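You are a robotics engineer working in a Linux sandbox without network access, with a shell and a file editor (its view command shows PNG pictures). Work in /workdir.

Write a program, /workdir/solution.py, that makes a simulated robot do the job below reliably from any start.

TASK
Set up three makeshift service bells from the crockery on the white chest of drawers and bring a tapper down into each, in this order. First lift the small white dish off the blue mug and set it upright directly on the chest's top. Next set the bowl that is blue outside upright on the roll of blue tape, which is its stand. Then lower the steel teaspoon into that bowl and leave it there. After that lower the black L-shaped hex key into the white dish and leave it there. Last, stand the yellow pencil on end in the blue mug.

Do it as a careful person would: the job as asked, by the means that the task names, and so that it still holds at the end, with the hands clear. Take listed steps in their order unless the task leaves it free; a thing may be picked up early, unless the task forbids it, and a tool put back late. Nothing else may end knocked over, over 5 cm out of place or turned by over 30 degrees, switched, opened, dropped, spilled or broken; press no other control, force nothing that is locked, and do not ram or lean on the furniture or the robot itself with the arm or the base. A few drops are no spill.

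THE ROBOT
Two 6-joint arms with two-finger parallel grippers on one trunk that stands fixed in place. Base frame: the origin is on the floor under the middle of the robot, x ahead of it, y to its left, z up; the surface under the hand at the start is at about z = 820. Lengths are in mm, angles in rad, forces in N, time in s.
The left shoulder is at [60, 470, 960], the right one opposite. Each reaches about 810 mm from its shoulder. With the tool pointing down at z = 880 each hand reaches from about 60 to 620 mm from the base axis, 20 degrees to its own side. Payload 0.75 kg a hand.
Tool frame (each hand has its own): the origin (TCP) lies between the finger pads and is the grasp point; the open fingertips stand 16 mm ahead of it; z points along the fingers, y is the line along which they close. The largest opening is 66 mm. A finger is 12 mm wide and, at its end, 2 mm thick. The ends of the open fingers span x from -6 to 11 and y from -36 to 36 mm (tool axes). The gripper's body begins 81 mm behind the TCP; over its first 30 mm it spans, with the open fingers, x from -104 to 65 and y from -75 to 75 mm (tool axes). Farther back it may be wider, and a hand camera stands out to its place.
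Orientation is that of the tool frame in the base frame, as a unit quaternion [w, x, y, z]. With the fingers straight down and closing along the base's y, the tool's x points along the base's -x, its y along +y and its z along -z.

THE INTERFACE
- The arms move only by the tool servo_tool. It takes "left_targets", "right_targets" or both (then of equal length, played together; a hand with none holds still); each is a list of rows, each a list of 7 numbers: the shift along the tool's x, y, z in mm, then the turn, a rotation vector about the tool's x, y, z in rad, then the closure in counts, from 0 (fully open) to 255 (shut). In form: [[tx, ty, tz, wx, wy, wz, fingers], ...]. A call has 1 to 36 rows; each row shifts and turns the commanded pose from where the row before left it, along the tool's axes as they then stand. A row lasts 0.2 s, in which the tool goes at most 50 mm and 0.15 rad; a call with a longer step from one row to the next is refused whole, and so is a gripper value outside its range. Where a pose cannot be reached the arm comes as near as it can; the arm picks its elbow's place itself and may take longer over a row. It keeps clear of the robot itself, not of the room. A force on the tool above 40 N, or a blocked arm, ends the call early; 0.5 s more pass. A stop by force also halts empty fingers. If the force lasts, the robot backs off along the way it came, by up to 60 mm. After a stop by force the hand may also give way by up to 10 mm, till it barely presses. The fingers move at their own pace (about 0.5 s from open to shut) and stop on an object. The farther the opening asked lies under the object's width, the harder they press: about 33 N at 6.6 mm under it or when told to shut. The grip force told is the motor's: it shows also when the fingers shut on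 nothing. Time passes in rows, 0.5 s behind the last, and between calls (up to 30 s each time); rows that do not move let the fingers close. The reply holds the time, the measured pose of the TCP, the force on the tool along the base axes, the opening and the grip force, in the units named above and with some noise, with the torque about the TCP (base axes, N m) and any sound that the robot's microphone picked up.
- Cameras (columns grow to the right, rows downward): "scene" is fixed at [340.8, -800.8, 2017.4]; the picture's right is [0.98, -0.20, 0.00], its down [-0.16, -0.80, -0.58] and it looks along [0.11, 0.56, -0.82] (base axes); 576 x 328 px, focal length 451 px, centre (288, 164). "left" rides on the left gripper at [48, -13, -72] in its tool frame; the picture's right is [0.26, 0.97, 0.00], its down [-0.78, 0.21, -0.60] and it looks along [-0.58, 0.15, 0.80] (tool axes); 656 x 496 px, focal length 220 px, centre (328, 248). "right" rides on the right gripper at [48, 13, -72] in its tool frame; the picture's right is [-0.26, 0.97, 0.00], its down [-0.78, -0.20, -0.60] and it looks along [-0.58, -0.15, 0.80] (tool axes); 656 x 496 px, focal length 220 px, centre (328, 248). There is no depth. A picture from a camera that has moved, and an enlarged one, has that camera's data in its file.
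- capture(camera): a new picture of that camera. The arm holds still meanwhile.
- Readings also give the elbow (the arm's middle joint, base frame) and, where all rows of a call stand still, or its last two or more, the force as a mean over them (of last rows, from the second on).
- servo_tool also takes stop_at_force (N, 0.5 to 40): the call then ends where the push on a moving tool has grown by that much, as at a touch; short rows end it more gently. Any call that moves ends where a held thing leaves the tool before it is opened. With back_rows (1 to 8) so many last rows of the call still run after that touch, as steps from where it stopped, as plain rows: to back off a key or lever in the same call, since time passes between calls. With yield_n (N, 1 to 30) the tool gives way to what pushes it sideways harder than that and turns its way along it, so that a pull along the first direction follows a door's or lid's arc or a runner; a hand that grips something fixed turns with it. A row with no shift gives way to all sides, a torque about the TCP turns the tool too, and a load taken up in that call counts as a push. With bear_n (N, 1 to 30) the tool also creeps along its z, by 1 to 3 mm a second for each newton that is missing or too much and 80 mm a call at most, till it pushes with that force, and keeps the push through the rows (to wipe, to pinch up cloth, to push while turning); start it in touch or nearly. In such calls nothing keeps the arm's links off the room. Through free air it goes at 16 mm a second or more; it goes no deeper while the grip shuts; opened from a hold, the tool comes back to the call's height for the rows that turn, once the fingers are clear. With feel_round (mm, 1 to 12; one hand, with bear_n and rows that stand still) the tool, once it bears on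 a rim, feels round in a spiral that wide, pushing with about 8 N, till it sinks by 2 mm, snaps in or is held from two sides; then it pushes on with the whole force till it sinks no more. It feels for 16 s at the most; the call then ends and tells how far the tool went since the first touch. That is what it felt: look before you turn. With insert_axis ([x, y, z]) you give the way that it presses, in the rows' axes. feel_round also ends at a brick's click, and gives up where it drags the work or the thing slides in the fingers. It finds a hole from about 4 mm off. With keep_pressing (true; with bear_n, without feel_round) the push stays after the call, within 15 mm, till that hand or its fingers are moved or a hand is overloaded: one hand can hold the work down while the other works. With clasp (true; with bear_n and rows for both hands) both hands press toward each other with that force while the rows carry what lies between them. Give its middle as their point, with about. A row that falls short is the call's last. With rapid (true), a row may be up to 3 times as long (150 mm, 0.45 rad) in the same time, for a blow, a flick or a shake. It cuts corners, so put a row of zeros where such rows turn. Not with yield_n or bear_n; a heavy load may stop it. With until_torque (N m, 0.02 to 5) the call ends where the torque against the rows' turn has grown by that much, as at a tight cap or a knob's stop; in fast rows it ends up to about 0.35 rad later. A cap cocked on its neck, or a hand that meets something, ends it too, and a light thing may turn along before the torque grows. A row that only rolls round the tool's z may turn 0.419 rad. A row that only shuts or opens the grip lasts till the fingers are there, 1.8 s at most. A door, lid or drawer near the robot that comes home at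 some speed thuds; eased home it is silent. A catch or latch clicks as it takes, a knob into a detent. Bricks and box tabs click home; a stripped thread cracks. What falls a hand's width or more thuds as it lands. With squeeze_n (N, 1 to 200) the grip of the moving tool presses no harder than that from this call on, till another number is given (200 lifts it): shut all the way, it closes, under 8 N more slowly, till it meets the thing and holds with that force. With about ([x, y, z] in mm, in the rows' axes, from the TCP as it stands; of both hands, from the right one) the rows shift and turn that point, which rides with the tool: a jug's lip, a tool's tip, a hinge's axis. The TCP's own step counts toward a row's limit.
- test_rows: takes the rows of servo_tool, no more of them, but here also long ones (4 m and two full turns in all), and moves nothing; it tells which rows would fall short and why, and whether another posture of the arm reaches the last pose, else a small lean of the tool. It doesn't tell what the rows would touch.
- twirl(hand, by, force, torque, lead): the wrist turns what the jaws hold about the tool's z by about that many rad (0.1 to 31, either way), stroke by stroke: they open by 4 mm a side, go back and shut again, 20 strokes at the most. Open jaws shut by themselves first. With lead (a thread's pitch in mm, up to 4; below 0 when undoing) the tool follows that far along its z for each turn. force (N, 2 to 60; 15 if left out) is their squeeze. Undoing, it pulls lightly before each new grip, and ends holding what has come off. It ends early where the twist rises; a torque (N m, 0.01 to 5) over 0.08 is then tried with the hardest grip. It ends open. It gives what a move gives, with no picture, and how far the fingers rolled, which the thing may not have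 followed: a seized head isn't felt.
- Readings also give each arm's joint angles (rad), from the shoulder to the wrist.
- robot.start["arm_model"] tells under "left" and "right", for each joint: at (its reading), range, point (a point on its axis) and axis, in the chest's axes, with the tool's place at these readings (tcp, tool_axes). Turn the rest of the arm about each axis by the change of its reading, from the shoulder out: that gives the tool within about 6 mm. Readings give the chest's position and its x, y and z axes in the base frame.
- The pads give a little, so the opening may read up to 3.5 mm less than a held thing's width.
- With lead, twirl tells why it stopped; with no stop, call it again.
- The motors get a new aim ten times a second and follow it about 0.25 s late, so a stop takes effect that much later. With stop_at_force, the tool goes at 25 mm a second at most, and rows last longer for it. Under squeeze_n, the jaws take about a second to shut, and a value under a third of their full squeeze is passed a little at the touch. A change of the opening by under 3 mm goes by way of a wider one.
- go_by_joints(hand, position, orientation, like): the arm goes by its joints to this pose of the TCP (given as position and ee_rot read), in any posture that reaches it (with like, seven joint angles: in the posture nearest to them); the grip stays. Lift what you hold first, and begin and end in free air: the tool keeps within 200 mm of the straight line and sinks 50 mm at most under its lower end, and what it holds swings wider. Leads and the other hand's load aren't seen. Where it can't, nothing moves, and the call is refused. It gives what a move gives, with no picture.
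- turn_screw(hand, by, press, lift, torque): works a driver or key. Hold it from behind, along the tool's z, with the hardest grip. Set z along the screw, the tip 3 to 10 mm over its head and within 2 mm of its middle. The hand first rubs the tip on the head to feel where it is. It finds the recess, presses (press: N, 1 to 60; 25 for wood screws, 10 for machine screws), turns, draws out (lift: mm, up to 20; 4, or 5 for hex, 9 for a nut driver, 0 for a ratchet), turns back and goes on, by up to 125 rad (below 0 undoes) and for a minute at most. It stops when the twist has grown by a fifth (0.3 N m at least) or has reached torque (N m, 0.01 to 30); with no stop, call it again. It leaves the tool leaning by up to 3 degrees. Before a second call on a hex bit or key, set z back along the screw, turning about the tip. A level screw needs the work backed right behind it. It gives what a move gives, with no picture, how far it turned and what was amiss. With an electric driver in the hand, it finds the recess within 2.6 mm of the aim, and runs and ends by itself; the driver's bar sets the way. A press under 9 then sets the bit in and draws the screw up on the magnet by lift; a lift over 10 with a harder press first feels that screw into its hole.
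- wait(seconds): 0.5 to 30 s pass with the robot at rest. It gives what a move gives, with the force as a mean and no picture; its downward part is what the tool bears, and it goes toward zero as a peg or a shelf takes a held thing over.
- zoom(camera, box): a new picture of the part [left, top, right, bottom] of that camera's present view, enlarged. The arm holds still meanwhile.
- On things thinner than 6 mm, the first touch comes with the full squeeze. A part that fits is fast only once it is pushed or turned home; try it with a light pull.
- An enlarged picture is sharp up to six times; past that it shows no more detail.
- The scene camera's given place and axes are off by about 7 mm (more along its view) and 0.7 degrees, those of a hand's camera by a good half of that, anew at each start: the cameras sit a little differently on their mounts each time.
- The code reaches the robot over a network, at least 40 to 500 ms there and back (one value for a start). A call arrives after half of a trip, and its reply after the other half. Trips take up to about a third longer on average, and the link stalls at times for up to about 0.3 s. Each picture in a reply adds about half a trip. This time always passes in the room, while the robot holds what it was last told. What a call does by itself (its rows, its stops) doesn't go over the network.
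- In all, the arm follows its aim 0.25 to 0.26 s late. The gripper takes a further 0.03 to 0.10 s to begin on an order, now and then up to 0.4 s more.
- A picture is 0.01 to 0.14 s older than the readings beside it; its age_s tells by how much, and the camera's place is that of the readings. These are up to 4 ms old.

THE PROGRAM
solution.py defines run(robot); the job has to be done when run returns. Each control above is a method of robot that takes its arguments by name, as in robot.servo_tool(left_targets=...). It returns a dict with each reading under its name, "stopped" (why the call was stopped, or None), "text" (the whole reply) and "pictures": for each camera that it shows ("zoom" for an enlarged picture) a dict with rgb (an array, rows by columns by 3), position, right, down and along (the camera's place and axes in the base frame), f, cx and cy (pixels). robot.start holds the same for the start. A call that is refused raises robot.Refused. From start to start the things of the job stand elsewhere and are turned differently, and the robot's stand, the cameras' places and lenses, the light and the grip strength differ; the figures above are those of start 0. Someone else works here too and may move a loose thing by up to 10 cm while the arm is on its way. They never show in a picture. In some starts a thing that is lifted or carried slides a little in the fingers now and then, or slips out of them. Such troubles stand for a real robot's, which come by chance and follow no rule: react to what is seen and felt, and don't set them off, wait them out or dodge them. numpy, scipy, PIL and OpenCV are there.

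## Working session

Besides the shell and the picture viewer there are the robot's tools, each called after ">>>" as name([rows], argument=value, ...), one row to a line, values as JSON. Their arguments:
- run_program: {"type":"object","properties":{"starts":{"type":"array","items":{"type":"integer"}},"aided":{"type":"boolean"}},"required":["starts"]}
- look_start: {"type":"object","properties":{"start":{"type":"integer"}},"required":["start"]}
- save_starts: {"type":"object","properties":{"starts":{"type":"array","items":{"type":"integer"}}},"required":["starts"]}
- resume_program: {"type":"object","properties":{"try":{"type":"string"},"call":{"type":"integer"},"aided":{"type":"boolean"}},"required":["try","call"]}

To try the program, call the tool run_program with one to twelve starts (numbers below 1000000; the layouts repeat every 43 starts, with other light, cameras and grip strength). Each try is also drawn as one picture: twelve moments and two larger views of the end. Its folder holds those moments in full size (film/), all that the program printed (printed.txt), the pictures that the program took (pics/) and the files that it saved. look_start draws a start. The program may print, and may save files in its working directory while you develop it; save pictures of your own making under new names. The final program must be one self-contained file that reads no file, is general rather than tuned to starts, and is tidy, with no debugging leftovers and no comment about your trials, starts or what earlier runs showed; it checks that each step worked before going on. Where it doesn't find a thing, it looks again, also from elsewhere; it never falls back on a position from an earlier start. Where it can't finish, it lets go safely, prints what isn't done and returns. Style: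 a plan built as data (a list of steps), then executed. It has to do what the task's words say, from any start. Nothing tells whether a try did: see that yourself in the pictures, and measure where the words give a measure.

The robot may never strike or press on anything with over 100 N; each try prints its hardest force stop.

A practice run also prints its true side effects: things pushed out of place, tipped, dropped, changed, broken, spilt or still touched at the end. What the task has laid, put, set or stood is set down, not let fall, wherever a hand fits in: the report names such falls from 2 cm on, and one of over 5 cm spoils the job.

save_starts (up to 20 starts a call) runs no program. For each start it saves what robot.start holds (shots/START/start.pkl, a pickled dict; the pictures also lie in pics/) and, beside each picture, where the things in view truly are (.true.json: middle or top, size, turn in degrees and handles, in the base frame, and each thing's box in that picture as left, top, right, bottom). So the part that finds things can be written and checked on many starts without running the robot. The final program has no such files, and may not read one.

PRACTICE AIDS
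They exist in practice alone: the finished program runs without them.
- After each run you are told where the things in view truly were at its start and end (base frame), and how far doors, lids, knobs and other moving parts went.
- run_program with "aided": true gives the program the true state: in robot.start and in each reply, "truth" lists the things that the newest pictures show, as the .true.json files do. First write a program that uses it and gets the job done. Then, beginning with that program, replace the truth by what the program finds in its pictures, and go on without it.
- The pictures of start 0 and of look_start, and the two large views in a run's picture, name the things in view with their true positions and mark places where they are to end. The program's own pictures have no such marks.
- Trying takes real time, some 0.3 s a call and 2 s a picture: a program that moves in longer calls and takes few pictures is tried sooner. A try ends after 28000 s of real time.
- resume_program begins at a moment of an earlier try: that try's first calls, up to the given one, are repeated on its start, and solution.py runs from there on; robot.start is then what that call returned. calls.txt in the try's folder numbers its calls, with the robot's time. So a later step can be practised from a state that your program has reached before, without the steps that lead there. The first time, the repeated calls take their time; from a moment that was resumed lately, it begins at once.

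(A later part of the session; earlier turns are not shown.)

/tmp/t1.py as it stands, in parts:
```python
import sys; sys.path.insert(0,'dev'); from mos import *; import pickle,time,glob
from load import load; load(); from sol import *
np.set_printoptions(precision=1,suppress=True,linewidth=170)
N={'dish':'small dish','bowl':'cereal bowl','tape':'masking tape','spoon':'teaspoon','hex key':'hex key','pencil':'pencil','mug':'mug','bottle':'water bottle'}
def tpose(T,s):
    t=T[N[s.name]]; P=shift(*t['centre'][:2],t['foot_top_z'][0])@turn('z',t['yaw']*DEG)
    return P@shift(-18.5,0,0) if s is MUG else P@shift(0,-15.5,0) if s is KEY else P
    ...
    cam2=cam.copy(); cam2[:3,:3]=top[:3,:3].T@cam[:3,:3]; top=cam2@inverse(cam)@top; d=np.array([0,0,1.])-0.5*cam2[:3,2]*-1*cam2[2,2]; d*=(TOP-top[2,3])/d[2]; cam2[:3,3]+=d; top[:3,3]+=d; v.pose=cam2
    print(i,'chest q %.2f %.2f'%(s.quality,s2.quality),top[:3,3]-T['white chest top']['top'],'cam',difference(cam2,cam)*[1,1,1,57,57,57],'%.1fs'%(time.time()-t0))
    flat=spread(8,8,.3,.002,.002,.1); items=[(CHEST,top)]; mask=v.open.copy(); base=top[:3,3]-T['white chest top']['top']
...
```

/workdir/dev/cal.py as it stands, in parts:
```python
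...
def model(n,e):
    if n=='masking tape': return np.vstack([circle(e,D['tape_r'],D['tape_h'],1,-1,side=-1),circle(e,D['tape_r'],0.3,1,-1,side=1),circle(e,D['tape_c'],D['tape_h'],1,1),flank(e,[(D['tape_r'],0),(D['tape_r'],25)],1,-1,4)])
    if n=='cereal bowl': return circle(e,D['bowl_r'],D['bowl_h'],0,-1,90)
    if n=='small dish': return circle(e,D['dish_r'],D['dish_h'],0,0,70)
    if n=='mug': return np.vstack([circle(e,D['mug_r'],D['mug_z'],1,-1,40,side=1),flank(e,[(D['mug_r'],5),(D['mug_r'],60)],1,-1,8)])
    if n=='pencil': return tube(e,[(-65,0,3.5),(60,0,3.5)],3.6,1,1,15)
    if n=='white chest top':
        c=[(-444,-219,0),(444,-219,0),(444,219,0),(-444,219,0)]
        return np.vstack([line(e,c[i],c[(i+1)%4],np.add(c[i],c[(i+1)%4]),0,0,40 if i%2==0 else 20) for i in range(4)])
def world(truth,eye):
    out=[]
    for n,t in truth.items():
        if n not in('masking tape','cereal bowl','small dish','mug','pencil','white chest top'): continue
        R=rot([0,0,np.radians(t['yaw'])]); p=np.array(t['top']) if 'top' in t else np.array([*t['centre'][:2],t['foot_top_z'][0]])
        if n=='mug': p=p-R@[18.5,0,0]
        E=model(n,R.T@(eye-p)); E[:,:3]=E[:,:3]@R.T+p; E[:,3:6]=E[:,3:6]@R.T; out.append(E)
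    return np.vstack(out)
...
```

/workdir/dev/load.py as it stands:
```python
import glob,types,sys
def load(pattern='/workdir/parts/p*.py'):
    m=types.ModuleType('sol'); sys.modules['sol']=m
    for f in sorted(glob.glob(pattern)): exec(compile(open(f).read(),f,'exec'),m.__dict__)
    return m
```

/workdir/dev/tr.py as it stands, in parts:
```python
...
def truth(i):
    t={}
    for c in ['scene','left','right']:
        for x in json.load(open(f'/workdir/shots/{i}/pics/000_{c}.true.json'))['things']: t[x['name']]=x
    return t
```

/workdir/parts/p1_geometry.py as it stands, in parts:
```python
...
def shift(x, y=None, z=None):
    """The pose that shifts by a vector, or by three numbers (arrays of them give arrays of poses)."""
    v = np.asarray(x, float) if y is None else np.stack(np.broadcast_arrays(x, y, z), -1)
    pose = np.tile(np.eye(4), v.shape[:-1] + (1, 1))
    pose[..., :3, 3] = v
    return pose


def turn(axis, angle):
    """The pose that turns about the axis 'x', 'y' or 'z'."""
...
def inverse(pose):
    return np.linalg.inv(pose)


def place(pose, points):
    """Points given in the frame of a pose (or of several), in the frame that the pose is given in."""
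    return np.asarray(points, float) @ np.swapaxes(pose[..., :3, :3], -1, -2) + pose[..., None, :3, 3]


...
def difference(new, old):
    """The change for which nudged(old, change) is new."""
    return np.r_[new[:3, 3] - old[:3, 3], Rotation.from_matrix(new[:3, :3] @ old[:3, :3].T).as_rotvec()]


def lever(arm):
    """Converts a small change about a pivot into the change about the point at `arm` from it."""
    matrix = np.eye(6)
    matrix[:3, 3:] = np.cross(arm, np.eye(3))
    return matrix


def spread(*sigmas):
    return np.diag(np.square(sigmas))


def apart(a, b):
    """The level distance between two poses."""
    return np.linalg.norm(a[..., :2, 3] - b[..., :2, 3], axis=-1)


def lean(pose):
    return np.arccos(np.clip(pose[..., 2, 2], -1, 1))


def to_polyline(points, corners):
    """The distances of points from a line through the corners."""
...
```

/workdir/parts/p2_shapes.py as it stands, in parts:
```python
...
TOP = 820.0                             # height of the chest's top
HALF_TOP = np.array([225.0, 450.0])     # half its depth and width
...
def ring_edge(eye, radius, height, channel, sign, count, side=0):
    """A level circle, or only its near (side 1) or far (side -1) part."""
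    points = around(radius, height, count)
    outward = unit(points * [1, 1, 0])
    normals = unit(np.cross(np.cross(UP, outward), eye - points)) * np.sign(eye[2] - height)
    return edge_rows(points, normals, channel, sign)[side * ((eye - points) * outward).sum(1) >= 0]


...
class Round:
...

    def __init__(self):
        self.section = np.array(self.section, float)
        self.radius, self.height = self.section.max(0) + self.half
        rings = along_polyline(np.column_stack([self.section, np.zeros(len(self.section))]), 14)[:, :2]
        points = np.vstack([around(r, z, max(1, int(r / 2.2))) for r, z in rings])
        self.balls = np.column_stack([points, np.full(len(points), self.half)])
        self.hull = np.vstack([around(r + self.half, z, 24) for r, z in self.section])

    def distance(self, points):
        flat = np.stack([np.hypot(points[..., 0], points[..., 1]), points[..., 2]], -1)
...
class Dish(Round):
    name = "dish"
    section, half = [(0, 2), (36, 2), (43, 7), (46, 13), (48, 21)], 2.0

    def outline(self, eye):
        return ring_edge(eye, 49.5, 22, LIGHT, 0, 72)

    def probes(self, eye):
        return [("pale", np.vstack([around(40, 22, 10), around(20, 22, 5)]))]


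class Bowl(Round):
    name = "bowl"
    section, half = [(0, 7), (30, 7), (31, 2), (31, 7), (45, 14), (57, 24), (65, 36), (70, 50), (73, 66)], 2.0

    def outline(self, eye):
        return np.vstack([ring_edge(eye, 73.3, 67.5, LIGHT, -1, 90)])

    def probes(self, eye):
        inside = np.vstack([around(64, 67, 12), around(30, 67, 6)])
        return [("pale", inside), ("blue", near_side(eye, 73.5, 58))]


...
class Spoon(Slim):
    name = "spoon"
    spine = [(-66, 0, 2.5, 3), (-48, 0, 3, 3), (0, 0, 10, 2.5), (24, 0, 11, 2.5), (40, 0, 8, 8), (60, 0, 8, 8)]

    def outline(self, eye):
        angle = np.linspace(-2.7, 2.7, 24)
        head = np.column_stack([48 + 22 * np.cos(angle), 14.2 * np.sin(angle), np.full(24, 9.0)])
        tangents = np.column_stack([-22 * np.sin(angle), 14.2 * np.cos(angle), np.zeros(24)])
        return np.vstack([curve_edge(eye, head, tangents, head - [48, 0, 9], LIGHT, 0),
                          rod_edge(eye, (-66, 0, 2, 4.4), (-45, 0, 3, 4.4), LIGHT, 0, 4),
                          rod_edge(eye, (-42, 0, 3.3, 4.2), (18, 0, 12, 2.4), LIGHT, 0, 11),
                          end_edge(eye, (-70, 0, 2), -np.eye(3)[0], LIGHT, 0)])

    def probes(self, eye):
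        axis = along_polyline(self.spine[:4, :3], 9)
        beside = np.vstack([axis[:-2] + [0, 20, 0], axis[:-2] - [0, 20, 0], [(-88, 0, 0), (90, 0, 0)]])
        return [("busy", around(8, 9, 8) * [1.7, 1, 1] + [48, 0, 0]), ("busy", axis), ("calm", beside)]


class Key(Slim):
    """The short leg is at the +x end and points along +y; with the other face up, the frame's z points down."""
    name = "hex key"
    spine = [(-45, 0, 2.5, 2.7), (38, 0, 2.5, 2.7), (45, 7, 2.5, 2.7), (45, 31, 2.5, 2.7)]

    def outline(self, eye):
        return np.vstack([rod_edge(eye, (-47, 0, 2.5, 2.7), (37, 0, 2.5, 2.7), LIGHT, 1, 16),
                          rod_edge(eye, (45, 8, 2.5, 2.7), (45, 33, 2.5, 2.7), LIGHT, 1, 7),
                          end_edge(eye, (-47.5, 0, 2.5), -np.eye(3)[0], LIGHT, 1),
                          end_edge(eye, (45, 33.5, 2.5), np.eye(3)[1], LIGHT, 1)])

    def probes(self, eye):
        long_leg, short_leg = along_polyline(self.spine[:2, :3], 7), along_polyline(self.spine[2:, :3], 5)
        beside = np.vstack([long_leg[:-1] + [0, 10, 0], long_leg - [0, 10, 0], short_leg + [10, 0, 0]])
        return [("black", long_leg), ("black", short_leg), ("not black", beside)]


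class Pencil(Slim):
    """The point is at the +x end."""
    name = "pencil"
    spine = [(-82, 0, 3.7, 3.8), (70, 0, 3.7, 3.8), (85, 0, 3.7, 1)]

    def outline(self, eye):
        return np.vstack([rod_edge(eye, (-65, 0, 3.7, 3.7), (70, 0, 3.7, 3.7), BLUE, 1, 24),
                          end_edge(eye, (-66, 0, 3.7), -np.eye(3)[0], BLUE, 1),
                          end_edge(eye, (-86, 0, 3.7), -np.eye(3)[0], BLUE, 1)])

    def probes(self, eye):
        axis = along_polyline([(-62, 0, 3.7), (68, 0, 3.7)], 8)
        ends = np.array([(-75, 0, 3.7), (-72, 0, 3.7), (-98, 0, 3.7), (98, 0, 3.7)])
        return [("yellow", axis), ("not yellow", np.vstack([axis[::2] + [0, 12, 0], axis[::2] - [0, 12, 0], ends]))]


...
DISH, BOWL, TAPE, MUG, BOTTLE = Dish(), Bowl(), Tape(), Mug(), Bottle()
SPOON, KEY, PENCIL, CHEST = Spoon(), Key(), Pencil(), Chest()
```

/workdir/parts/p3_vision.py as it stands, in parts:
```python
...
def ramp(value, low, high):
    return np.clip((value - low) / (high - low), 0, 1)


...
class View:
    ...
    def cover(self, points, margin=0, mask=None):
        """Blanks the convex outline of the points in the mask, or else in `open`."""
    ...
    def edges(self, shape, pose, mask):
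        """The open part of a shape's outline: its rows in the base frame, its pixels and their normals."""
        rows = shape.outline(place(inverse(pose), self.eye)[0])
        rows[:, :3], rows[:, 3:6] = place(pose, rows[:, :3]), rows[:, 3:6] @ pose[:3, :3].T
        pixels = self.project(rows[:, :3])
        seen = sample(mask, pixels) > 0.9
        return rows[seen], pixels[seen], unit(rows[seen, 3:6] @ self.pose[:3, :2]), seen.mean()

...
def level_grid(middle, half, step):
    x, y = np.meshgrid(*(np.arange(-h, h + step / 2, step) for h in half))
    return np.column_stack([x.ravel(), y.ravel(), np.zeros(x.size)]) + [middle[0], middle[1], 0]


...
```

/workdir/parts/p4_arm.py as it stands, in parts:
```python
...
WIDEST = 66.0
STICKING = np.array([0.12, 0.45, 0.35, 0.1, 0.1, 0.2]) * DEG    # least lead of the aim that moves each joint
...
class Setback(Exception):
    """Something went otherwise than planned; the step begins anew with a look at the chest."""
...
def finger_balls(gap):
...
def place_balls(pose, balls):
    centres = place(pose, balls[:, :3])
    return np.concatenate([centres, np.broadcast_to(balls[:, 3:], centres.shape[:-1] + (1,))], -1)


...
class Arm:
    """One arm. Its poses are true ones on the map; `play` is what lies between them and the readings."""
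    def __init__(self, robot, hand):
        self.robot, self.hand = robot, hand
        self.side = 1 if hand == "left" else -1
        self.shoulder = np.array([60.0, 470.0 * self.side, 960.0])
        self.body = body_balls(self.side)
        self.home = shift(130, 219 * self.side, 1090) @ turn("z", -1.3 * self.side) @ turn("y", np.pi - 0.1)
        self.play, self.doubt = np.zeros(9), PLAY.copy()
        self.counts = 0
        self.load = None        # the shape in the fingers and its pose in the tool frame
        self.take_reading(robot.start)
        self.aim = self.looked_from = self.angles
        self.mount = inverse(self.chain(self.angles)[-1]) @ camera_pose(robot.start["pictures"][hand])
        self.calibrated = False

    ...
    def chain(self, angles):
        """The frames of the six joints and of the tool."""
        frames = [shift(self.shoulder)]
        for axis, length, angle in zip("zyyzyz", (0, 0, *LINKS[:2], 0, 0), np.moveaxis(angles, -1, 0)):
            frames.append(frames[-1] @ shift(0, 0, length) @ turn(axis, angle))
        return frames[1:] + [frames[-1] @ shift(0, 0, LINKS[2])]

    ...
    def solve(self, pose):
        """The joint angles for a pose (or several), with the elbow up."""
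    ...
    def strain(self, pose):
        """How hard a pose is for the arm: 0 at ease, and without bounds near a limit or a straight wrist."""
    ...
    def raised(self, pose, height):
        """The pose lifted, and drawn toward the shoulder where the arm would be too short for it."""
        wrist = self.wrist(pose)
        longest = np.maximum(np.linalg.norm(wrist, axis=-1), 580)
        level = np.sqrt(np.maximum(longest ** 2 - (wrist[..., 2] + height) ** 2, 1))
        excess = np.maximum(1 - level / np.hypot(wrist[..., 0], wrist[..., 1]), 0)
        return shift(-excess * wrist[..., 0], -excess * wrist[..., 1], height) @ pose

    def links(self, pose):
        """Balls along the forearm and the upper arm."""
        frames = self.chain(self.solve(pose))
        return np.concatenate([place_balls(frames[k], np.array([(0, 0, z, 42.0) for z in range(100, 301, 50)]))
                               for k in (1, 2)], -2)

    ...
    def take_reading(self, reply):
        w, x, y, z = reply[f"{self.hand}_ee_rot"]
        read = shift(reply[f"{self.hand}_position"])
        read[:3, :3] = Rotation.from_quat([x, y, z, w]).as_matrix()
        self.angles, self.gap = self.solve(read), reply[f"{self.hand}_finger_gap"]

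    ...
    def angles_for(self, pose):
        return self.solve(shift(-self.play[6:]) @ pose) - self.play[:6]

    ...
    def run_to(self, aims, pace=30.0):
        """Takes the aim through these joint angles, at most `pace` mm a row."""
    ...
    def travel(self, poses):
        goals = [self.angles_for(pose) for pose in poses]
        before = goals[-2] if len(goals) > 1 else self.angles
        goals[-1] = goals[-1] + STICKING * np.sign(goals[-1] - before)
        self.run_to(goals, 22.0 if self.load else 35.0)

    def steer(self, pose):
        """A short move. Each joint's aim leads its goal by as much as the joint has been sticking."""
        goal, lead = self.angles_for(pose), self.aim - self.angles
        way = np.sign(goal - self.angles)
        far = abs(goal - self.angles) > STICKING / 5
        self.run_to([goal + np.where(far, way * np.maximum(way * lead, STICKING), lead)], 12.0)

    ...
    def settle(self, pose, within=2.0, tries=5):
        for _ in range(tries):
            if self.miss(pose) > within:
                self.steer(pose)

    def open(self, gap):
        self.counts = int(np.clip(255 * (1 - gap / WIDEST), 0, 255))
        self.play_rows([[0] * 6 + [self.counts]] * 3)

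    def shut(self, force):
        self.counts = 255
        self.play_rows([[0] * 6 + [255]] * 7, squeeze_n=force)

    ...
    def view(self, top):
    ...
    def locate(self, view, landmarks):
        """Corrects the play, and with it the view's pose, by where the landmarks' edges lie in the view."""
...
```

```bash
cd /workdir; cat > parts/p5_map.py <<'E'
# ---------------------------------------------------------------- the map

class Table:
    """The chest's top and the pose of each thing on it."""

    def __init__(self, top, things=()):
        self.top, self.things = top, dict(things)

    def changed(self, shape, pose):
        return Table(self.top, {**self.things, shape: pose})

    def margin(self, points):
        """How far points lie inside the edge of the top."""
        return (HALF_TOP - abs(place(inverse(self.top), points)[..., :2])).min(-1)

    def clearance(self, balls, without=(), floor=True):
        """The least gap, up to 40 mm, that each set of balls leaves to the things, the top and the walls."""
        centres, radii = balls[..., :3], balls[..., 3]
        gaps = np.minimum((self.top[:2, 3] + HALF_TOP + 10 - centres[..., :2]).min(-1) - radii, 40.0)
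        if floor:
            gaps = np.minimum(gaps, centres[..., 2] - TOP - radii)
        for shape, pose in self.things.items():
            if shape not in without:
                local = place(inverse(pose), centres)
                near = (np.hypot(local[..., 0], local[..., 1]) - radii < shape.radius + 40) & \
                       (local[..., 2] - radii < shape.height + 40)
                gaps[near] = np.minimum(gaps[near], shape.distance(local[near]) - radii[near])
        return gaps.min(-1)

    def mask(self, view, shape, pose):
        """Where the view is open and no other thing stands before the shape."""
        mask, eye = view.open.copy(), shift(view.eye)
        for other, at in self.things.items():
            if other is not shape and isinstance(other, Round):
                if shape is not CHEST and apart(at, pose) < other.radius:
                    before = at[2, 3] > pose[2, 3]
                else:
                    before = not isinstance(shape, Round) or apart(at, eye) < apart(pose, eye)
                if before:
                    view.cover(place(at, other.hull), 3, mask)
        return mask

    def landmarks(self, view, without=()):
        return np.vstack([view.edges(shape, pose, self.mask(view, shape, pose))[0]
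                          for shape, pose in {CHEST: self.top, **self.things}.items() if shape not in without])


E
cat > parts/p6_plan.py <<'E'
# ---------------------------------------------------------------- planning

def lying(pose):
    """The frame that has a thing's place and heading, with z up."""
    return shift(pose[:3, 3]) @ turn("z", np.arctan2(pose[1, 0], pose[0, 0]))


def grasps(shape):
    """Tool poses that grip the shape, in its frame, and what speaks against each."""
    if isinstance(shape, Round):
        radius, height, flare, depth = shape.rim
        heading, side, tilt = np.array(list(product(np.arange(24) * 15 * DEG, (1, -1), shape.tilts))).T
        wall = turn("z", heading) @ shift(radius, 0, height) @ turn("y", flare) @ shift(0, 0, -depth)
        poses = wall @ turn("z", side * np.pi / 2) @ turn("y", np.pi + tilt * DEG)
        return poses @ shift(-FINGERTIP), (tilt / 45) ** 2
    along, side, tilt = np.array(list(product(shape.holds, (0, np.pi), shape.tilts))).T
    poses = shift(along, 0, 5 * abs(np.sin(tilt * DEG))) @ turn("z", side) @ turn("y", np.pi + tilt * DEG)
    return poses @ shift(-FINGERTIP), (tilt / 45) ** 2


def crowding(gap):
    return np.where(gap > 3, ((30 - np.minimum(gap, 30)) / 20) ** 3, np.inf)


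def hand_gap(table, arm, poses, opening, gripped=()):
    """The least gap that the arm leaves at each pose; the fingers may touch the top and what is gripped."""
    body = np.concatenate([place_balls(poses, arm.body), arm.links(poses)], -2)
    fingers = place_balls(poses, finger_balls(opening))
    return np.minimum(table.clearance(body, gripped[:1]) - 3, table.clearance(fingers, gripped, floor=not gripped) + 6)


def pick_costs(table, arm, shape, poses):
    costs = arm.strain(poses) + arm.strain(arm.raised(poses, 60)) / 4
    able = np.isfinite(costs)
    gaps = [hand_gap(table, arm, arm.raised(poses[able], h), shape.opening, (shape,)) for h in (0, 40)]
    costs[able] += crowding(np.min(gaps, 0))
    return costs


def best_release(table, arm, shape, holds, hold_costs, goal):
    """The cheapest pair of a hold (the shape's pose in the tool frame) and one of the goal's poses."""
    poses = goal.poses[:, None] @ inverse(holds)
    costs = hold_costs + goal.costs[:, None] + arm.strain(poses) + arm.strain(arm.raised(poses, goal.approach)) / 4
    costs[poses[..., 2, 3] < goal.lowest] = np.inf
    order, best = np.argsort(costs, axis=None), (np.inf, None, None)
    for batch in np.split(order, np.arange(100, len(order), 100)):
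        batch = batch[costs.flat[batch] < best[0]]
        if not len(batch):
            break
        at = poses.reshape(-1, 4, 4)[batch]
        gaps = [hand_gap(table, arm, arm.raised(at, h), shape.opening - 10, (shape,)) for h in (0, 40)]
        totals = costs.flat[batch] + crowding(np.min(gaps, 0))
        if totals.min() < best[0]:
            best = (totals.min(), *np.unravel_index(batch[totals.argmin()], costs.shape))
    return best


@dataclass
class Goal:
    poses: np.ndarray       # where the thing may be let go
    costs: np.ndarray
    approach: float = 30.0  # height from which it is lowered
    lowest: float = TOP     # of the TCP


@dataclass
class Move:
    cost: float
    arm: Arm = None
    grasp: np.ndarray = None    # the tool's pose
    end: np.ndarray = None      # the thing's pose
    spot: np.ndarray = None     # the place on the top, if it is set down there


HEADINGS = turn("z", np.arange(24) * 15 * DEG)


def on_top(spot):
    return Goal(shift(spot) @ HEADINGS, np.zeros(len(HEADINGS)))


def into(table, step):
    """The poses in which a step's thing rests on or in its support."""
    pitch, x, y, z, cost = np.array(step.seats, float).T
    seats = shift(x, y, z) @ turn("y", pitch * DEG)
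    poses = shift(table.things[step.support][:3, 3]) @ HEADINGS[:, None] @ seats
    return Goal(poses.reshape(-1, 4, 4), np.tile(cost, len(HEADINGS)), step.approach,
                table.things[step.support][2, 3] + step.lowest)


def picks(table, arm, shape):
    """The grasps that the arm can make, as tool poses, and their costs."""
    poses, costs = grasps(shape)
    poses = lying(table.things[shape]) @ poses
    costs = costs + pick_costs(table, arm, shape, poses)
    return poses[np.isfinite(costs)], costs[np.isfinite(costs)]


def direct_move(table, arms, shape, goal, options=None):
    best = Move(np.inf)
    for arm in arms:
        poses, costs = options[arm] if options else picks(table, arm, shape)
        if len(poses) and costs.min() < best.cost:
            cost, end, grasp = best_release(table, arm, shape, inverse(poses) @ lying(table.things[shape]), costs, goal)
            if cost < best.cost:
                best = Move(cost, arm, poses[grasp], goal.poses[end])
    return best


def free_spots(table, shape, arms, count):
    """Free places for the shape, roomy ones within reach of these arms first, and what speaks against each."""
    spots = level_grid(table.top[:3, 3], HALF_TOP, 15) + TOP * UP
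    spots = spots[table.margin(spots) > shape.radius + 15]
    column = np.array([(0, 0, z, 0.0) for z in (3, 20, 45, 65)])
    room = np.full(len(spots), np.inf)
    for other, pose in table.things.items():
        if other is not shape:
            local = place(inverse(pose), spots[:, None] + column[:, :3])
            room = np.minimum(room, other.distance(local).min(1) - shape.radius)
    costs = crowding(room - 6) + ramp(-room, -70, -30) / 2
    far = sum(ramp(apart(shift(spots), shift(arm.shoulder)), 540, 800) ** 2 for arm in arms)
    chosen = []
    for i in np.argsort(costs + 4 * far):
        if np.isfinite(costs[i]) and len(chosen) < count and all(np.abs(spots[i] - spots[k]).max() > 35 for k in chosen):
            chosen.append(i)
    return spots[chosen], costs[chosen]


def moves_to_top(table, arms, shape, within_reach_of, count):
    options = {arm: picks(table, arm, shape) for arm in arms}
    for spot, cost in zip(*free_spots(table, shape, within_reach_of, count)):
        move = direct_move(table, arms, shape, on_top(spot), options)
        if move.arm:
            yield Move(move.cost + cost, move.arm, move.grasp, move.end, spot)


RELAY = 1.5     # the cost of setting a thing down in between


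def next_move(table, arms, step):
    """The move that does the step, or the first of two where the thing has to change hands or be gripped anew."""
    goal = into(table, step)
    best = direct_move(table, arms, step.thing, goal)
    if best.cost > RELAY:
        for first in moves_to_top(table, arms, step.thing, arms, 8):
            if first.cost + RELAY < best.cost:
                first.cost += RELAY + direct_move(table.changed(step.thing, first.end), arms, step.thing, goal).cost
                best = min(best, first, key=lambda move: move.cost)
    return best


def with_later_steps(table, arms, move, step, later):
    """The cost of a move and of the later steps as they would follow it."""
    table, cost = table.changed(step.thing, move.end), move.cost
    for step in later:
        if step.thing in table.things and step.support in table.things:
            cost += min(next_move(table, arms, step).cost, 30)
            table = table.changed(step.thing, into(table, step).poses[0])
    return cost


def choose_move(table, arms, step, later):
    if step.support is not CHEST:
        return next_move(table, arms, step)
    moves = list(moves_to_top(table, arms, step.thing, arms, 8))
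    return min(moves, key=lambda move: with_later_steps(table, arms, move, step, later), default=Move(np.inf))


def path_gap(table, arm, poses):
    """The least gap that the arm and its load leave on the way through the poses."""
    angles = arm.solve(np.array(poses))
    way = arm.chain(np.vstack([np.linspace(a, b, int(abs(b - a).max() / 0.04) + 2)
                               for a, b in zip(angles, angles[1:])]))[-1]
    if arm.load is None:
        return hand_gap(table, arm, way, arm.gap).min()
    shape, hold = arm.load
    return min(hand_gap(table, arm, way, arm.gap, (shape,)).min(),
               table.clearance(place_balls(way @ hold, shape.balls), (shape,)).min())


def route(table, arm, end):
    """Poses that lead to the end over the things, and no higher than that takes."""
    start = arm.pose
    ends_gap = min(path_gap(table, arm, [pose, pose]) for pose in (start, end))
    routes = []
    for height in np.arange(min(start[2, 3], end[2, 3]), TOP + 400, 20):
        poses = [arm.raised(pose, height - pose[2, 3]) for pose in (start, end) if height > pose[2, 3]] + [end]
        routes.append((min(path_gap(table, arm, [start] + poses), 28, ends_gap - 3), -height, poses))
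        if routes[-1][0] == min(28, ends_gap - 3):
            break
    return max(routes, key=lambda entry: entry[:2])[2]


E
python3 - <<'E'
s=open('/workdir/parts/p2_shapes.py').read()
s=s.replace('''(46, 13), (48, 21)], 2.0
''','''(46, 13), (48, 21)], 2.0
    rim, tilts, opening = (48.3, 23, 14 * DEG, 13), (-45, -30, -15, 0, 15, 30, 45), 30
''').replace('''(70, 50), (73, 66)], 2.0
''','''(70, 50), (73, 66)], 2.0
    rim, tilts, opening = (73.3, 68, 12 * DEG, 22), (-60, -50, -40, -30, -15, 0, 15, 30, 40, 50, 60), 34
''').replace('''(40, 0, 8, 8), (60, 0, 8, 8)]
''','''(40, 0, 8, 8), (60, 0, 8, 8)]
    holds, tilts, opening = (-30, -18), (-45, -30, -15, 0, 15, 30, 45), 30
''').replace('''(45, 31, 2.5, 2.7)]
''','''(45, 31, 2.5, 2.7)]
    holds, tilts, opening = (-8, 6), (-45, -30, -15, 0, 15, 30, 45), 26
''').replace('''(85, 0, 3.7, 1)]
''','''(85, 0, 3.7, 1)]
    holds, tilts, opening = (-50, -35, 35, 50), (-45, -35, -25, -12, 0, 12, 25, 35, 45), 30
''')
s=s.replace('''    def outline(self, eye):
        return np.vstack([ring_edge(eye, 39, 2,''','''    def __init__(self):
        super().__init__()
        self.radius = 78

    def distance(self, points):
        return np.minimum(super().distance(points), to_polyline(points, self.handle) - 8)

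    def outline(self, eye):
        return np.vstack([ring_edge(eye, 39, 2,''')
open('/workdir/parts/p2_shapes.py','w').write(s)
E
cat > parts/p8_steps.py <<'E'
# ---------------------------------------------------------------- the plan

@dataclass
class Step:
    words: str
    thing: object
    support: object
    seats: tuple = ()       # ways to rest on the support: pitch in degrees, x, y, z in its frame, cost
    approach: float = 30.0  # height above the seat from which the thing is lowered
    lowest: float = 0.0     # least height of the TCP over the support's foot


PLAN = [
    Step("set the white dish on the chest's top", DISH, CHEST),
    Step("set the blue bowl on the roll of tape", BOWL, TAPE, [(0, 0, 0, 18, 0)], 35),
    Step("lower the teaspoon into the bowl", SPOON, BOWL,
         [(22, -16, 0, 45, 0.3), (30, -24, 0, 42, 0), (38, -28, 0, 47, 0.1), (45, -28, 0, 54, 0.4)], 75),
    Step("lower the hex key into the dish", KEY, DISH,
         [(15, -15, -15, 16.5, 0), (20, -18, -15, 19.5, 0.1), (26, -18, -15, 24, 0.5)], 45),
    Step("stand the pencil in the mug", PENCIL, MUG,
         [(pitch, x, 0, z, cost) for slope, x, z, cost in ((90, 0, 92, 0), (81, -6, 91, 0.05), (72, -13, 88, 0.4))
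          for pitch in (slope, slope + 180)], 115, 115),
]
E
cat > /tmp/t2.py <<'E'
import sys; sys.path.insert(0,'dev'); import pickle,time; from tr import truth
from load import load; load(); from sol import *
sys.path.insert(0,'/tmp'); from t1 import tpose,N
from sol import *
import sol
np.set_printoptions(precision=0,suppress=True,linewidth=170)
class R: pass
def table_of(T):
    return sol.Table(shift(T['white chest top']['top']),{s:tpose(T,s) for s in (DISH,BOWL,TAPE,MUG,BOTTLE,SPOON,KEY,PENCIL) if N[s.name] in T})
for i in map(int,sys.argv[1:]):
    r=R(); r.start=pickle.load(open(f'shots/{i}/start.pkl','rb')); arms=[Arm(r,h) for h in('left','right')]
    t=table_of(truth(i)); out=[]
    for k,step in enumerate(PLAN):
        for n in range(3):
            t0=time.time(); m=choose_move(t,arms,step,PLAN[k+1:])
            if m.arm is None: out.append(step.thing.name+' NONE'); break
            rel=m.end@inverse(lying(t.things[step.thing]))@m.grasp
            out.append('%s %s %.1f t%.0f/%.0f%s (%.0fs)'%(step.thing.name[:4],m.arm.hand[0],m.cost,180-lean(m.grasp)/DEG,180-lean(rel)/DEG,'' if m.spot is None else m.spot[:2],time.time()-t0))
            t=t.changed(step.thing,m.end)
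            if m.spot is None or k==0: break
    print(i,' | '.join(out),flush=True)
E
sed -i 's/^from load import load; load(); from sol import \*$/from load import load\nif "sol" not in sys.modules: load()\nfrom sol import */' /tmp/t1.py
export OMP_NUM_THREADS=1; python3 /tmp/t2.py 0 1 2 3 4 5
```

```text
0 dish r 0.8 t14/14[ 361. -110.] (5s) | bowl l 0.5 t32/32 (0s) | spoo l 0.6 t0/45 (0s) | hex  l 0.4 t15/35 (0s) | penc r 0.1 t12/78 (0s)
1 dish r 0.3 t14/14[406. -65.] (5s) | bowl r 3.3 t41/41[541.  70.] (0s) | bowl l 0.0 t12/12 (0s) | spoo l 0.1 t0/30 (0s) | hex  l 0.4 t15/35 (0s) | penc r 0.0 t0/90 (0s)
2 dish r 0.6 t14/14[ 361. -115.] (2s) | bowl r 1.5 t51/51 (0s) | spoo l 0.4 t0/30 (0s) | hex  l 0.6 t15/35 (0s) | penc r 0.1 t0/90 (0s)
3 dish r 0.1 t14/14[361. -80.] (6s) | bowl l 0.5 t32/32 (0s) | spoo l 0.2 t0/38 (0s) | hex  l 0.4 t15/35 (0s) | penc l 2.0 t0/90 (1s)
4 dish r 0.7 t14/14[391.  70.] (6s) | bowl r 1.8 t51/51 (0s) | spoo r 4.5 t0/0[406. -80.] (0s) | spoo l 1.7 t30/0 (0s) | hex  l 0.3 t0/20 (0s) | penc r 0.0 t0/90 (0s)
5 dish r 1.2 t33/33[421. 125.] (4s) | bowl r 1.5 t51/51 (0s) | spoo l 1.3 t15/30 (0s) | hex  l 0.3 t0/20 (0s) | penc r 0.0 t0/90 (0s)
```

```bash
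cd /workdir; export OMP_NUM_THREADS=1; (python3 /tmp/t2.py $(seq 6 18) > /tmp/o1 &  python3 /tmp/t2.py $(seq 19 31) > /tmp/o2; wait); cat /tmp/o1 /tmp/o2 | sed 's/ ([0-9]*s)//g'
```

```text
6 dish r 0.6 t14/14[361.  55.] | bowl r 0.8 t32/32 | spoo l 1.2 t15/37 | hex  l 0.3 t0/20 | penc r 0.0 t0/90
7 dish r 0.8 t33/33[361.   5.] | bowl l 0.5 t32/32 | spoo l 0.1 t0/30 | hex  l 0.3 t0/20 | penc r 0.3 t25/65
8 dish r 0.7 t14/14[ 471. -155.] | bowl r 1.4 t41/41 | spoon NONE | hex  r 0.5 t15/0 | penc r 0.0 t0/90
9 dish r 0.6 t14/14[376.  30.] | bowl l 2.2 t51/51 | spoo l 0.1 t0/30 | hex  l 0.7 t0/20 | penc r 0.3 t25/65
10 dish r 0.6 t33/33[361. -25.] | bowl l 0.2 t19/19 | spoo l 0.4 t0/30 | hex  l 0.9 t15/0 | penc l 0.2 t12/78
11 dish r 0.5 t14/14[ 361. -105.] | bowl l 0.4 t19/19 | spoo l 0.3 t0/38 | hex  l 0.4 t15/35 | penc l 0.3 t12/78
12 dish r 0.5 t14/14[361. -10.] | bowl r 2.6 t41/41[556.  35.] | bowl l 0.1 t19/19 | spoo l 0.1 t0/30 | hex  l 1.1 t30/15 | penc r 0.0 t0/90
13 dish r 0.8 t14/14[426.  -5.] | bowl r 1.7 t51/51 | spoon NONE | hex  l 0.5 t0/20 | penc r 0.0 t0/90
14 dish r 1.9 t47/47[411. 175.] | bowl l 2.7 t61/61 | spoon NONE | hex  l 1.1 t15/35 | penc r 0.0 t0/90
15 dish NONE | bowl l 0.7 t32/32 | spoo l 2.6 t0/45 | hex  r 1.5 t30/15 | penc r 1.3 t12/93
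16 dish r 0.5 t14/14[466. -15.] | bowl l 2.6 t51/51 | spoo l 0.2 t0/30 | hex  l 0.4 t15/35 | penc r 0.0 t0/90
17 dish r 0.3 t14/14[406. -20.] | bowl r 1.9 t51/51 | spoo l 1.3 t30/0 | hex  l 0.3 t0/20 | penc r 0.0 t0/90
18 dish r 0.6 t14/14[486. -20.] | bowl r 4.9 t51/51[621.  40.] | bowl l 0.6 t32/32 | spoo l 0.5 t0/30 | hex  l 0.4 t15/35 | penc r 0.0 t0/90
19 dish r 0.5 t14/14[526. -65.] | bowl r 0.5 t32/32 | spoo r 1.7 t0/45 | hex  r 1.7 t30/15 | penc r 0.0 t0/90
20 dish r 0.3 t14/14[451.   0.] | bowl l 2.0 t51/51 | spoo l 0.1 t0/30 | hex  l 0.4 t15/35 | penc r 0.0 t0/90
21 dish r 0.8 t14/14[361. -70.] | bowl l 0.0 t12/12 | spoo l 1.0 t15/37 | hex  l 0.4 t15/35 | penc l 0.2 t12/78
22 dish r 0.1 t14/14[361.  -5.] | bowl r 4.0 t41/41[616.  -5.] | bowl l 1.0 t41/41 | spoon NONE | hex  l 0.3 t0/20 | penc r 0.1 t12/78
23 dish l 0.3 t20/20[586. 480.] | bowl l 0.3 t19/19 | spoo l 0.1 t0/30 | hex  l 0.3 t15/0 | penc r 0.1 t12/78
24 dish r 1.0 t33/33[406.  65.] | bowl l 0.2 t19/19 | spoo l 0.1 t0/30 | hex  l 0.3 t0/20 | penc r 0.1 t12/78
25 dish r 0.7 t14/14[406. -65.] | bowl l 1.1 t41/41 | spoo l 0.2 t0/30 | hex  l 0.4 t15/35 | penc r 0.0 t0/90
26 dish r 0.5 t14/14[451. -35.] | bowl r 3.7 t32/32[601. -20.] | bowl l 1.0 t41/41 | spoo l 0.4 t0/38 | hex  l 0.4 t15/35 | penc r 0.0 t0/90
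27 dish l 0.9 t33/33[571. 450.] | bowl l 0.0 t12/12 | spoo l 0.7 t0/45 | hex  l 0.3 t0/20 | penc l 0.1 t12/78
28 dish r 0.7 t20/20[ 361. -100.] | bowl l 0.1 t19/19 | spoo l 0.1 t0/30 | hex  l 0.4 t15/35 | penc l 0.2 t12/78
29 dish r 0.7 t20/20[361. 110.] | bowl l 0.5 t32/32 | spoo l 1.1 t0/30 | hex  l 0.3 t0/20 | penc r 0.0 t0/90
30 dish r 0.3 t14/14[361.  25.] | bowl l 0.0 t12/12 | spoo l 0.1 t0/30 | hex  l 0.3 t0/20 | penc r 0.0 t0/90
31 dish r 0.6 t14/14[376. -55.] | bowl l 0.2 t19/19 | spoo l 0.1 t0/30 | hex  l 0.4 t0/20 | penc r 0.1 t0/90
```

```bash
cd /workdir; python3 - <<'E'
s=open('/workdir/parts/p4_arm.py').read()
s=s.replace('''    def open(self, gap):''','''    def touch_down(self, pose, above, below):
        """Creeps down from above the pose to below it, till something bears the hand. Tells if anything did."""
        heights = np.arange(above, -below - 1, -2.5)
        goals = self.angles_for(self.raised(pose, heights))
        way = np.sign(goals[-1] - goals[0])
        lead = way * np.maximum(way * (self.aim - self.angles), STICKING)
        reached = []
        for k, goal in enumerate(goals):
            self.run_to([goal + lead], 12.0)
            reached.append(self.pose[2, 3])
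            if k > 3 and reached[-4] - reached[-1] < 2.5:
                note("touch", np.array(reached) - pose[2, 3])
                self.run_to([goals[k - 3] + lead], 12.0)
                return True
        note("no touch", np.array(reached) - pose[2, 3])
        return False

    def open(self, gap):''')
open('/workdir/parts/p4_arm.py','w').write(s)
E
cat > parts/p9_job.py <<'E'


# ---------------------------------------------------------------- doing it

def note(*words):
    pass


LYING = spread(7, 7, 0.5, 0.003, 0.003, 0.06)      # doubt about a mapped thing that rests on something
HELD = spread(4, 1.5, 4, 0.06, 0.1, 0.06)          # doubt about a held thing, in the tool's axes


class Job:
    def __init__(self, robot):
        self.robot = robot
        self.arms = [Arm(robot, hand) for hand in ("left", "right")]
        self.table = None

    def go(self, arm, pose):
        arm.travel(route(self.table, arm, pose))

    def look(self, arm):
        """A view from the hand, with the arm's pose set right by it."""
        view = arm.view(self.table.top)
        held = ()
        if arm.load:
            shape, hold = arm.load
            held = (shape,)
            view.held = view.open.copy()
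            view.cover(place(arm.pose @ hold, shape.hull if isinstance(shape, Round) else shape.balls[:, :3]), 12)
        ok = arm.locate(view, self.table.landmarks(view, held))
        note("locate", ok, arm.play[:6] / DEG, arm.play[6:])
        return view

    def find_again(self, view, shape):
        pose = self.table.things[shape]
        mask = self.table.mask(view, shape, pose)
        reach = int(np.clip(14 * view.f / np.linalg.norm(view.eye - pose[:3, 3]), 6, 30))
        seen = max((fit(view, shape, pose, LYING, reach, mask, seed) for seed in range(3)), key=lambda s: s.quality)
        note("find", shape.name, "%.2f %.2f %.2f" % (seen.support, seen.share, seen.colour), difference(seen.pose, pose) * [1, 1, 1, 57, 57, 57])
        return seen

    def check_load(self, arm, view):
        shape, hold = arm.load
        pose, axes = arm.pose @ hold, np.kron(np.eye(2), arm.pose[:3, :3])
        about = lever(pose[:3, 3] - arm.pose[:3, 3]) @ axes
        seen = max((fit(view, shape, pose, about @ HELD @ about.T, 24, view.held, seed) for seed in range(3)), key=lambda s: s.support)
        new = inverse(arm.pose) @ seen.pose
        note("load", shape.name, "%.2f %.2f %.2f" % (seen.support, seen.share, seen.colour), difference(new, hold) * [1, 1, 1, 57, 57, 57], "gap", arm.gap)
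        if seen.support > 0.6:
            arm.load = shape, new

    def pick(self, arm, shape, grasp):
        grip = inverse(lying(self.table.things[shape])) @ grasp
        arm.open(WIDEST)
        if not arm.calibrated:
            arm.travel([shift(365, 140 * arm.side, 1135) @ turn("z", -0.8 * arm.side) @ turn("y", np.pi - 0.25)])
            self.look(arm)
        self.go(arm, arm.raised(grasp, 75))
        for height in (40, 25 if isinstance(shape, Round) else 14):
            seen = self.find_again(self.look(arm), shape)
            if seen.quality < 0.45:
                raise Setback(f"the {shape.name} is not where it was")
            self.table.things[shape] = seen.pose
            grasp = lying(seen.pose) @ grip
            if height < 40:
                arm.open(shape.opening)
            arm.steer(arm.raised(grasp, height))
            arm.settle(arm.raised(grasp, height), 3.0, 3)
        if isinstance(shape, Round):
            arm.steer(arm.raised(grasp, 10))
            arm.settle(grasp)
        else:
            arm.touch_down(grasp, 11, 14)
        note("grasp", difference(arm.pose, grasp) * [1, 1, 1, 57, 57, 57])
        arm.shut(200)
        note("shut", arm.gap, difference(arm.pose, grasp) * [1, 1, 1, 57, 57, 57])
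        arm.load = shape, inverse(grasp) @ self.table.things[shape]
        arm.travel([arm.raised(grasp, 50)])
        self.check_load(arm, self.look(arm))

    def put(self, arm, step, spot, end):
        shape = step.thing
        goal = into(self.table, step) if spot is None else on_top(spot)
        release = end @ inverse(arm.load[1])
        self.go(arm, arm.raised(release, goal.approach + 20))
        view = self.look(arm)
        self.check_load(arm, view)
        if spot is None:
            seen = self.find_again(view, step.support)
            if seen.quality > 0.5:
                end = shift(seen.pose[:3, 3] - self.table.things[step.support][:3, 3]) @ end
                self.table.things[step.support] = seen.pose
        if isinstance(shape, Round):
            held = arm.pose @ arm.load[1]
            release = end @ inverse(arm.load[1])
        else:
            release = end @ inverse(arm.load[1])
        arm.settle(arm.raised(release, goal.approach), 3.0, 4)
        self.check_load(arm, self.look(arm))
        for height in np.linspace(goal.approach, 14, int(goal.approach / 25) + 2)[1:]:
            arm.steer(arm.raised(release, height))
        arm.settle(arm.raised(release, 14), 3.0, 2)
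        arm.touch_down(release, 11, 20)
        note("release", difference(arm.pose, release) * [1, 1, 1, 57, 57, 57])
        self.table.things[shape] = end
        arm.load = None
        arm.open(shape.opening - 10)
        back = arm.pose @ shift(0, 0, -45) if shape is PENCIL else arm.raised(arm.pose, 60)
        arm.travel([back])

    def do(self, step, later):
        for _ in range(4):
            move = choose_move(self.table, self.arms, step, later)
            if move.arm is None:
                return False
            note("MOVE", step.thing.name, move.arm.hand, "%.1f" % move.cost, move.spot, "tilt %.0f" % (180 - lean(move.grasp) / DEG))
            arm, pose = move.arm, self.table.things[step.thing]
            end = move.end @ inverse(lying(pose)) @ pose
            try:
                self.pick(arm, step.thing, move.grasp)
                self.put(arm, step, move.spot, end)
                done = move.spot is None or step.support is CHEST
            except Setback as setback:
                note("SETBACK", setback)
                done = False
                arm.load = None
                arm.open(30)
                arm.travel([arm.raised(arm.pose, 60)])
            self.go(arm, arm.home)
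            self.survey()
            if done:
                return True
        return False

    def run(self):
        for arm in self.arms:
            arm.travel([arm.home])
        self.survey()
        for k, step in enumerate(PLAN):
            if not self.do(step, PLAN[k + 1:]):
                print("Not done:", "; ".join(step.words for step in PLAN[k:]))


def run(robot):
    Job(robot).run()
E
cat > dev/harness.py <<'E'
"""Development wrapper: logs calls, gives notes, and (aided) may replace the survey by truth."""
import pickle, time, traceback, os, numpy as np
from load import load
np.set_printoptions(precision=1,suppress=True,linewidth=200)
N={'dish':'small dish','bowl':'cereal bowl','tape':'masking tape','spoon':'teaspoon','hex key':'hex key','pencil':'pencil','mug':'mug','bottle':'water bottle'}
class Proxy:
    def __init__(s,robot):
        s.r=robot; s.start=robot.start; s.Refused=robot.Refused; s.n=0; s.truth={}; s.f=open('calls.pkl','wb'); s.store('start',{},robot.start)
    def store(s,name,kw,r):
        for t in r.get('truth',[]): s.truth[t['name']]=t
        r=dict(r); r['pictures']={c:{k:v for k,v in p.items() if k!='rgb'} for c,p in r.get('pictures',{}).items()}
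        pickle.dump((s.n,name,kw,r),s.f); s.f.flush()
    def __getattr__(s,name):
        def call(**kw):
            r=getattr(s.r,name)(**kw); s.n+=1; s.store(name,kw,r); return r
        return call
def tpose(S,T,s):
    t=T[N[s.name]]; P=S.shift(*t['centre'][:2],t['foot_top_z'][0])@S.turn('z',t['yaw']*S.DEG)
    return P@S.shift(-18.5,0,0) if s is S.MUG else P@S.shift(0,-15.5,0) if s is S.KEY else P
def brief(T,names=None):
    return ' | '.join('%s %s y%.0f t%.0f'%(n[-6:],np.array(t['centre']),t['yaw'],t['tilt']) for n,t in T.items() if 'centre' in t and n not in('lid','water bottle') and (names is None or n in names))
def main(robot,truth_survey=False,tiles=None,patch=None):
    S=load(); p=Proxy(robot); log=open('notes.txt','w'); t0=time.process_time()
    def note(*a): print('%4d'%p.n,*a,file=log,flush=True)
    S.note=note
    if truth_survey:
        def survey(job):
            if tiles: tiles(p)
            else: p.capture(camera='scene')
            T=p.truth; note('TRUTH',brief(T))
            job.table=S.Table(S.shift(T['white chest top']['top']),{s:tpose(S,T,s) for s in (S.DISH,S.BOWL,S.TAPE,S.MUG,S.BOTTLE,S.SPOON,S.KEY,S.PENCIL) if N[s.name] in T})
        S.Job.survey=survey
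    if patch: patch(S,p,note)
    try: S.run(p)
    except Exception: traceback.print_exc(); note(traceback.format_exc())
    note('END cpu %.0f'%(time.process_time()-t0))
def tiles(g):
    def proj(pic,P):
        d=np.asarray(P,float)-pic['position']; z=d@pic['along']
        return np.stack([pic['cx']+pic['f']*(d@pic['right'])/z,pic['cy']+pic['f']*(d@pic['down'])/z],-1)
    p=g.capture(camera='scene')['pictures']['scene']; c=np.array(g.truth['white chest top']['top'])
    X,Y=np.meshgrid(np.linspace(-250,230,13),np.linspace(-450,450,25)); P=np.c_[X.ravel(),Y.ravel(),0*X.ravel()]+c
    uv=proj(p,np.r_[P,P[P[:,0]>c[0]-120]+[0,0,110]]); H,W=p['rgb'].shape[:2]
    uv=uv[(uv>=0).all(1)&(uv<[W,H]).all(1)]; k=np.linalg.norm(c-p['position'])/p['f']/1.25; w,h=W/k,H/k
    n=int(np.ceil(np.ptp(uv[:,1])/h-.05))
    for top in np.linspace(uv[:,1].min(),uv[:,1].max()-h,n):
        u=uv[(uv[:,1]>=top)&(uv[:,1]<=top+h),0]; m=int(np.ceil(np.ptp(u)/w-.1))
        for left in (np.linspace(u.min(),u.max()-w,m) if m>1 else [(u.min()+u.max()-w)/2]):
            left=np.clip(left,0,W-w); top=np.clip(top,0,H-h); g.zoom(camera='scene',box=[int(x) for x in (left,top,left+w,top+h)])
E
cat > solution.py <<'E'
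import os; os.environ['OMP_NUM_THREADS']='1'; os.environ['OPENBLAS_NUM_THREADS']='1'
import sys; sys.path.insert(0,'/workdir/dev')
import harness
def run(robot): harness.main(robot,True,harness.tiles)
E
```

```text
(no output)
```

>>> run_program(starts=[0], aided=true)

```text
start 0: the program ran to its end; ended at 65 s after 44 calls; force stops 0; side effects: none; picture: runs/007_start0/film.png
truly, at the start (base frame, mm): small dish middle [470.0, -78.0, 926.0], turned 90.0 degrees; white chest top top [511.0, 100.0, 820.0], turned -90.0 degrees; cereal bowl middle [627.0, 67.0, 854.0], turned -57.0 degrees; masking tape middle [668.0, 280.0, 832.0], turned 43.0 degrees; teaspoon middle [393.0, 114.0, 827.0], turned 0.0 degrees; hex key middle [396.0, 225.0, 822.0], turned -124.0 degrees; pencil middle [408.0, 29.0, 824.0], turned -170.0 degrees; mug middle [470.0, -60.0, 867.0], turned 90.0 degrees; lid middle [470.0, 512.0, 1030.0], turned -110.0 degrees; water bottle middle [470.0, 512.0, 926.0], turned -110.0 degrees
truly, at the end (base frame, mm): small dish middle [363.0, -106.0, 831.0], turned 88.0 degrees; white chest top top [511.0, 100.0, 820.0], turned -90.0 degrees; cereal bowl middle [627.0, 67.0, 854.0], turned -57.0 degrees; masking tape middle [668.0, 280.0, 832.0], turned 43.0 degrees; teaspoon middle [393.0, 114.0, 827.0], turned 0.0 degrees; hex key middle [396.0, 225.0, 822.0], turned -124.0 degrees; pencil middle [408.0, 29.0, 824.0], turned -170.0 degrees; mug middle [470.0, -60.0, 867.0], turned 90.0 degrees
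truly, parts that move: top white chest drawer slides from 0 (shut) to 343 (open) mm: 0 at the start, 0 to 0 on the way, 0 at the end; second white chest drawer slides from 0 (shut) to 343 (open) mm: 0 at the start, 0 to 0 on the way, 0 at the end
Traceback (most recent call last):
  File "/workdir/dev/harness.py", line 34, in main
    try: S.run(p)
         ~~~~~^^^
  File "/workdir/parts/p9_job.py", line 146, in run
    Job(robot).run()
    ~~~~~~~~~~~~~~^^
  File "/workdir/parts/p9_job.py", line 141, in run
    if not self.do(step, PLAN[k + 1:]):
           ~~~~~~~^^^^^^^^^^^^^^^^^^^^
  File "/workdir/parts/p9_job.py", line 131, in do
    self.survey()
    ~~~~~~~~~~~^^
  File "/workdir/dev/harness.py", line 30, in survey
    T=p.truth; note('TRUTH',brief(T))
                            ~~~~~^^^
  File "/workdir/dev/harness.py", line 21, in brief
    return ' | '.join('%s %s y%.0f t%.0f'%(n[-6:],np.array(t['centre']),t['yaw'],t['tilt']) for n,t in T.items() if 'centre' in t and n not in('lid','water bottle') and (names is None or n in names))
           ~~~~~~~~~~^^^^^^^^^^^^^^^^^^^^^^^^^^^^^^^^^^^^^^^^^^^^^^^^^^^^^^^^^^^^^^^^^^^^^^^^^^^^^^^^^^^^^^^^^^^^^^^^^^^^^^^^^^^^^^^^^^^^^^^^^^^^^^^^^^^^^^^^^^^^^^^^^^^^^^^^^^^^^^^^^^^^^^^^^^^^^^^^^^
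  File "/workdir/dev/harness.py", line 21, in <genexpr>
    return ' | '.join('%s %s y%.0f t%.0f'%(n[-6:],np.array(t['centre']),t['yaw'],t['tilt']) for n,t in T.items() if 'centre' in t and n not in('lid','water bottle') and (names is None or n in names))
                                                                        ~^^^^^^^
KeyError: 'yaw'
```

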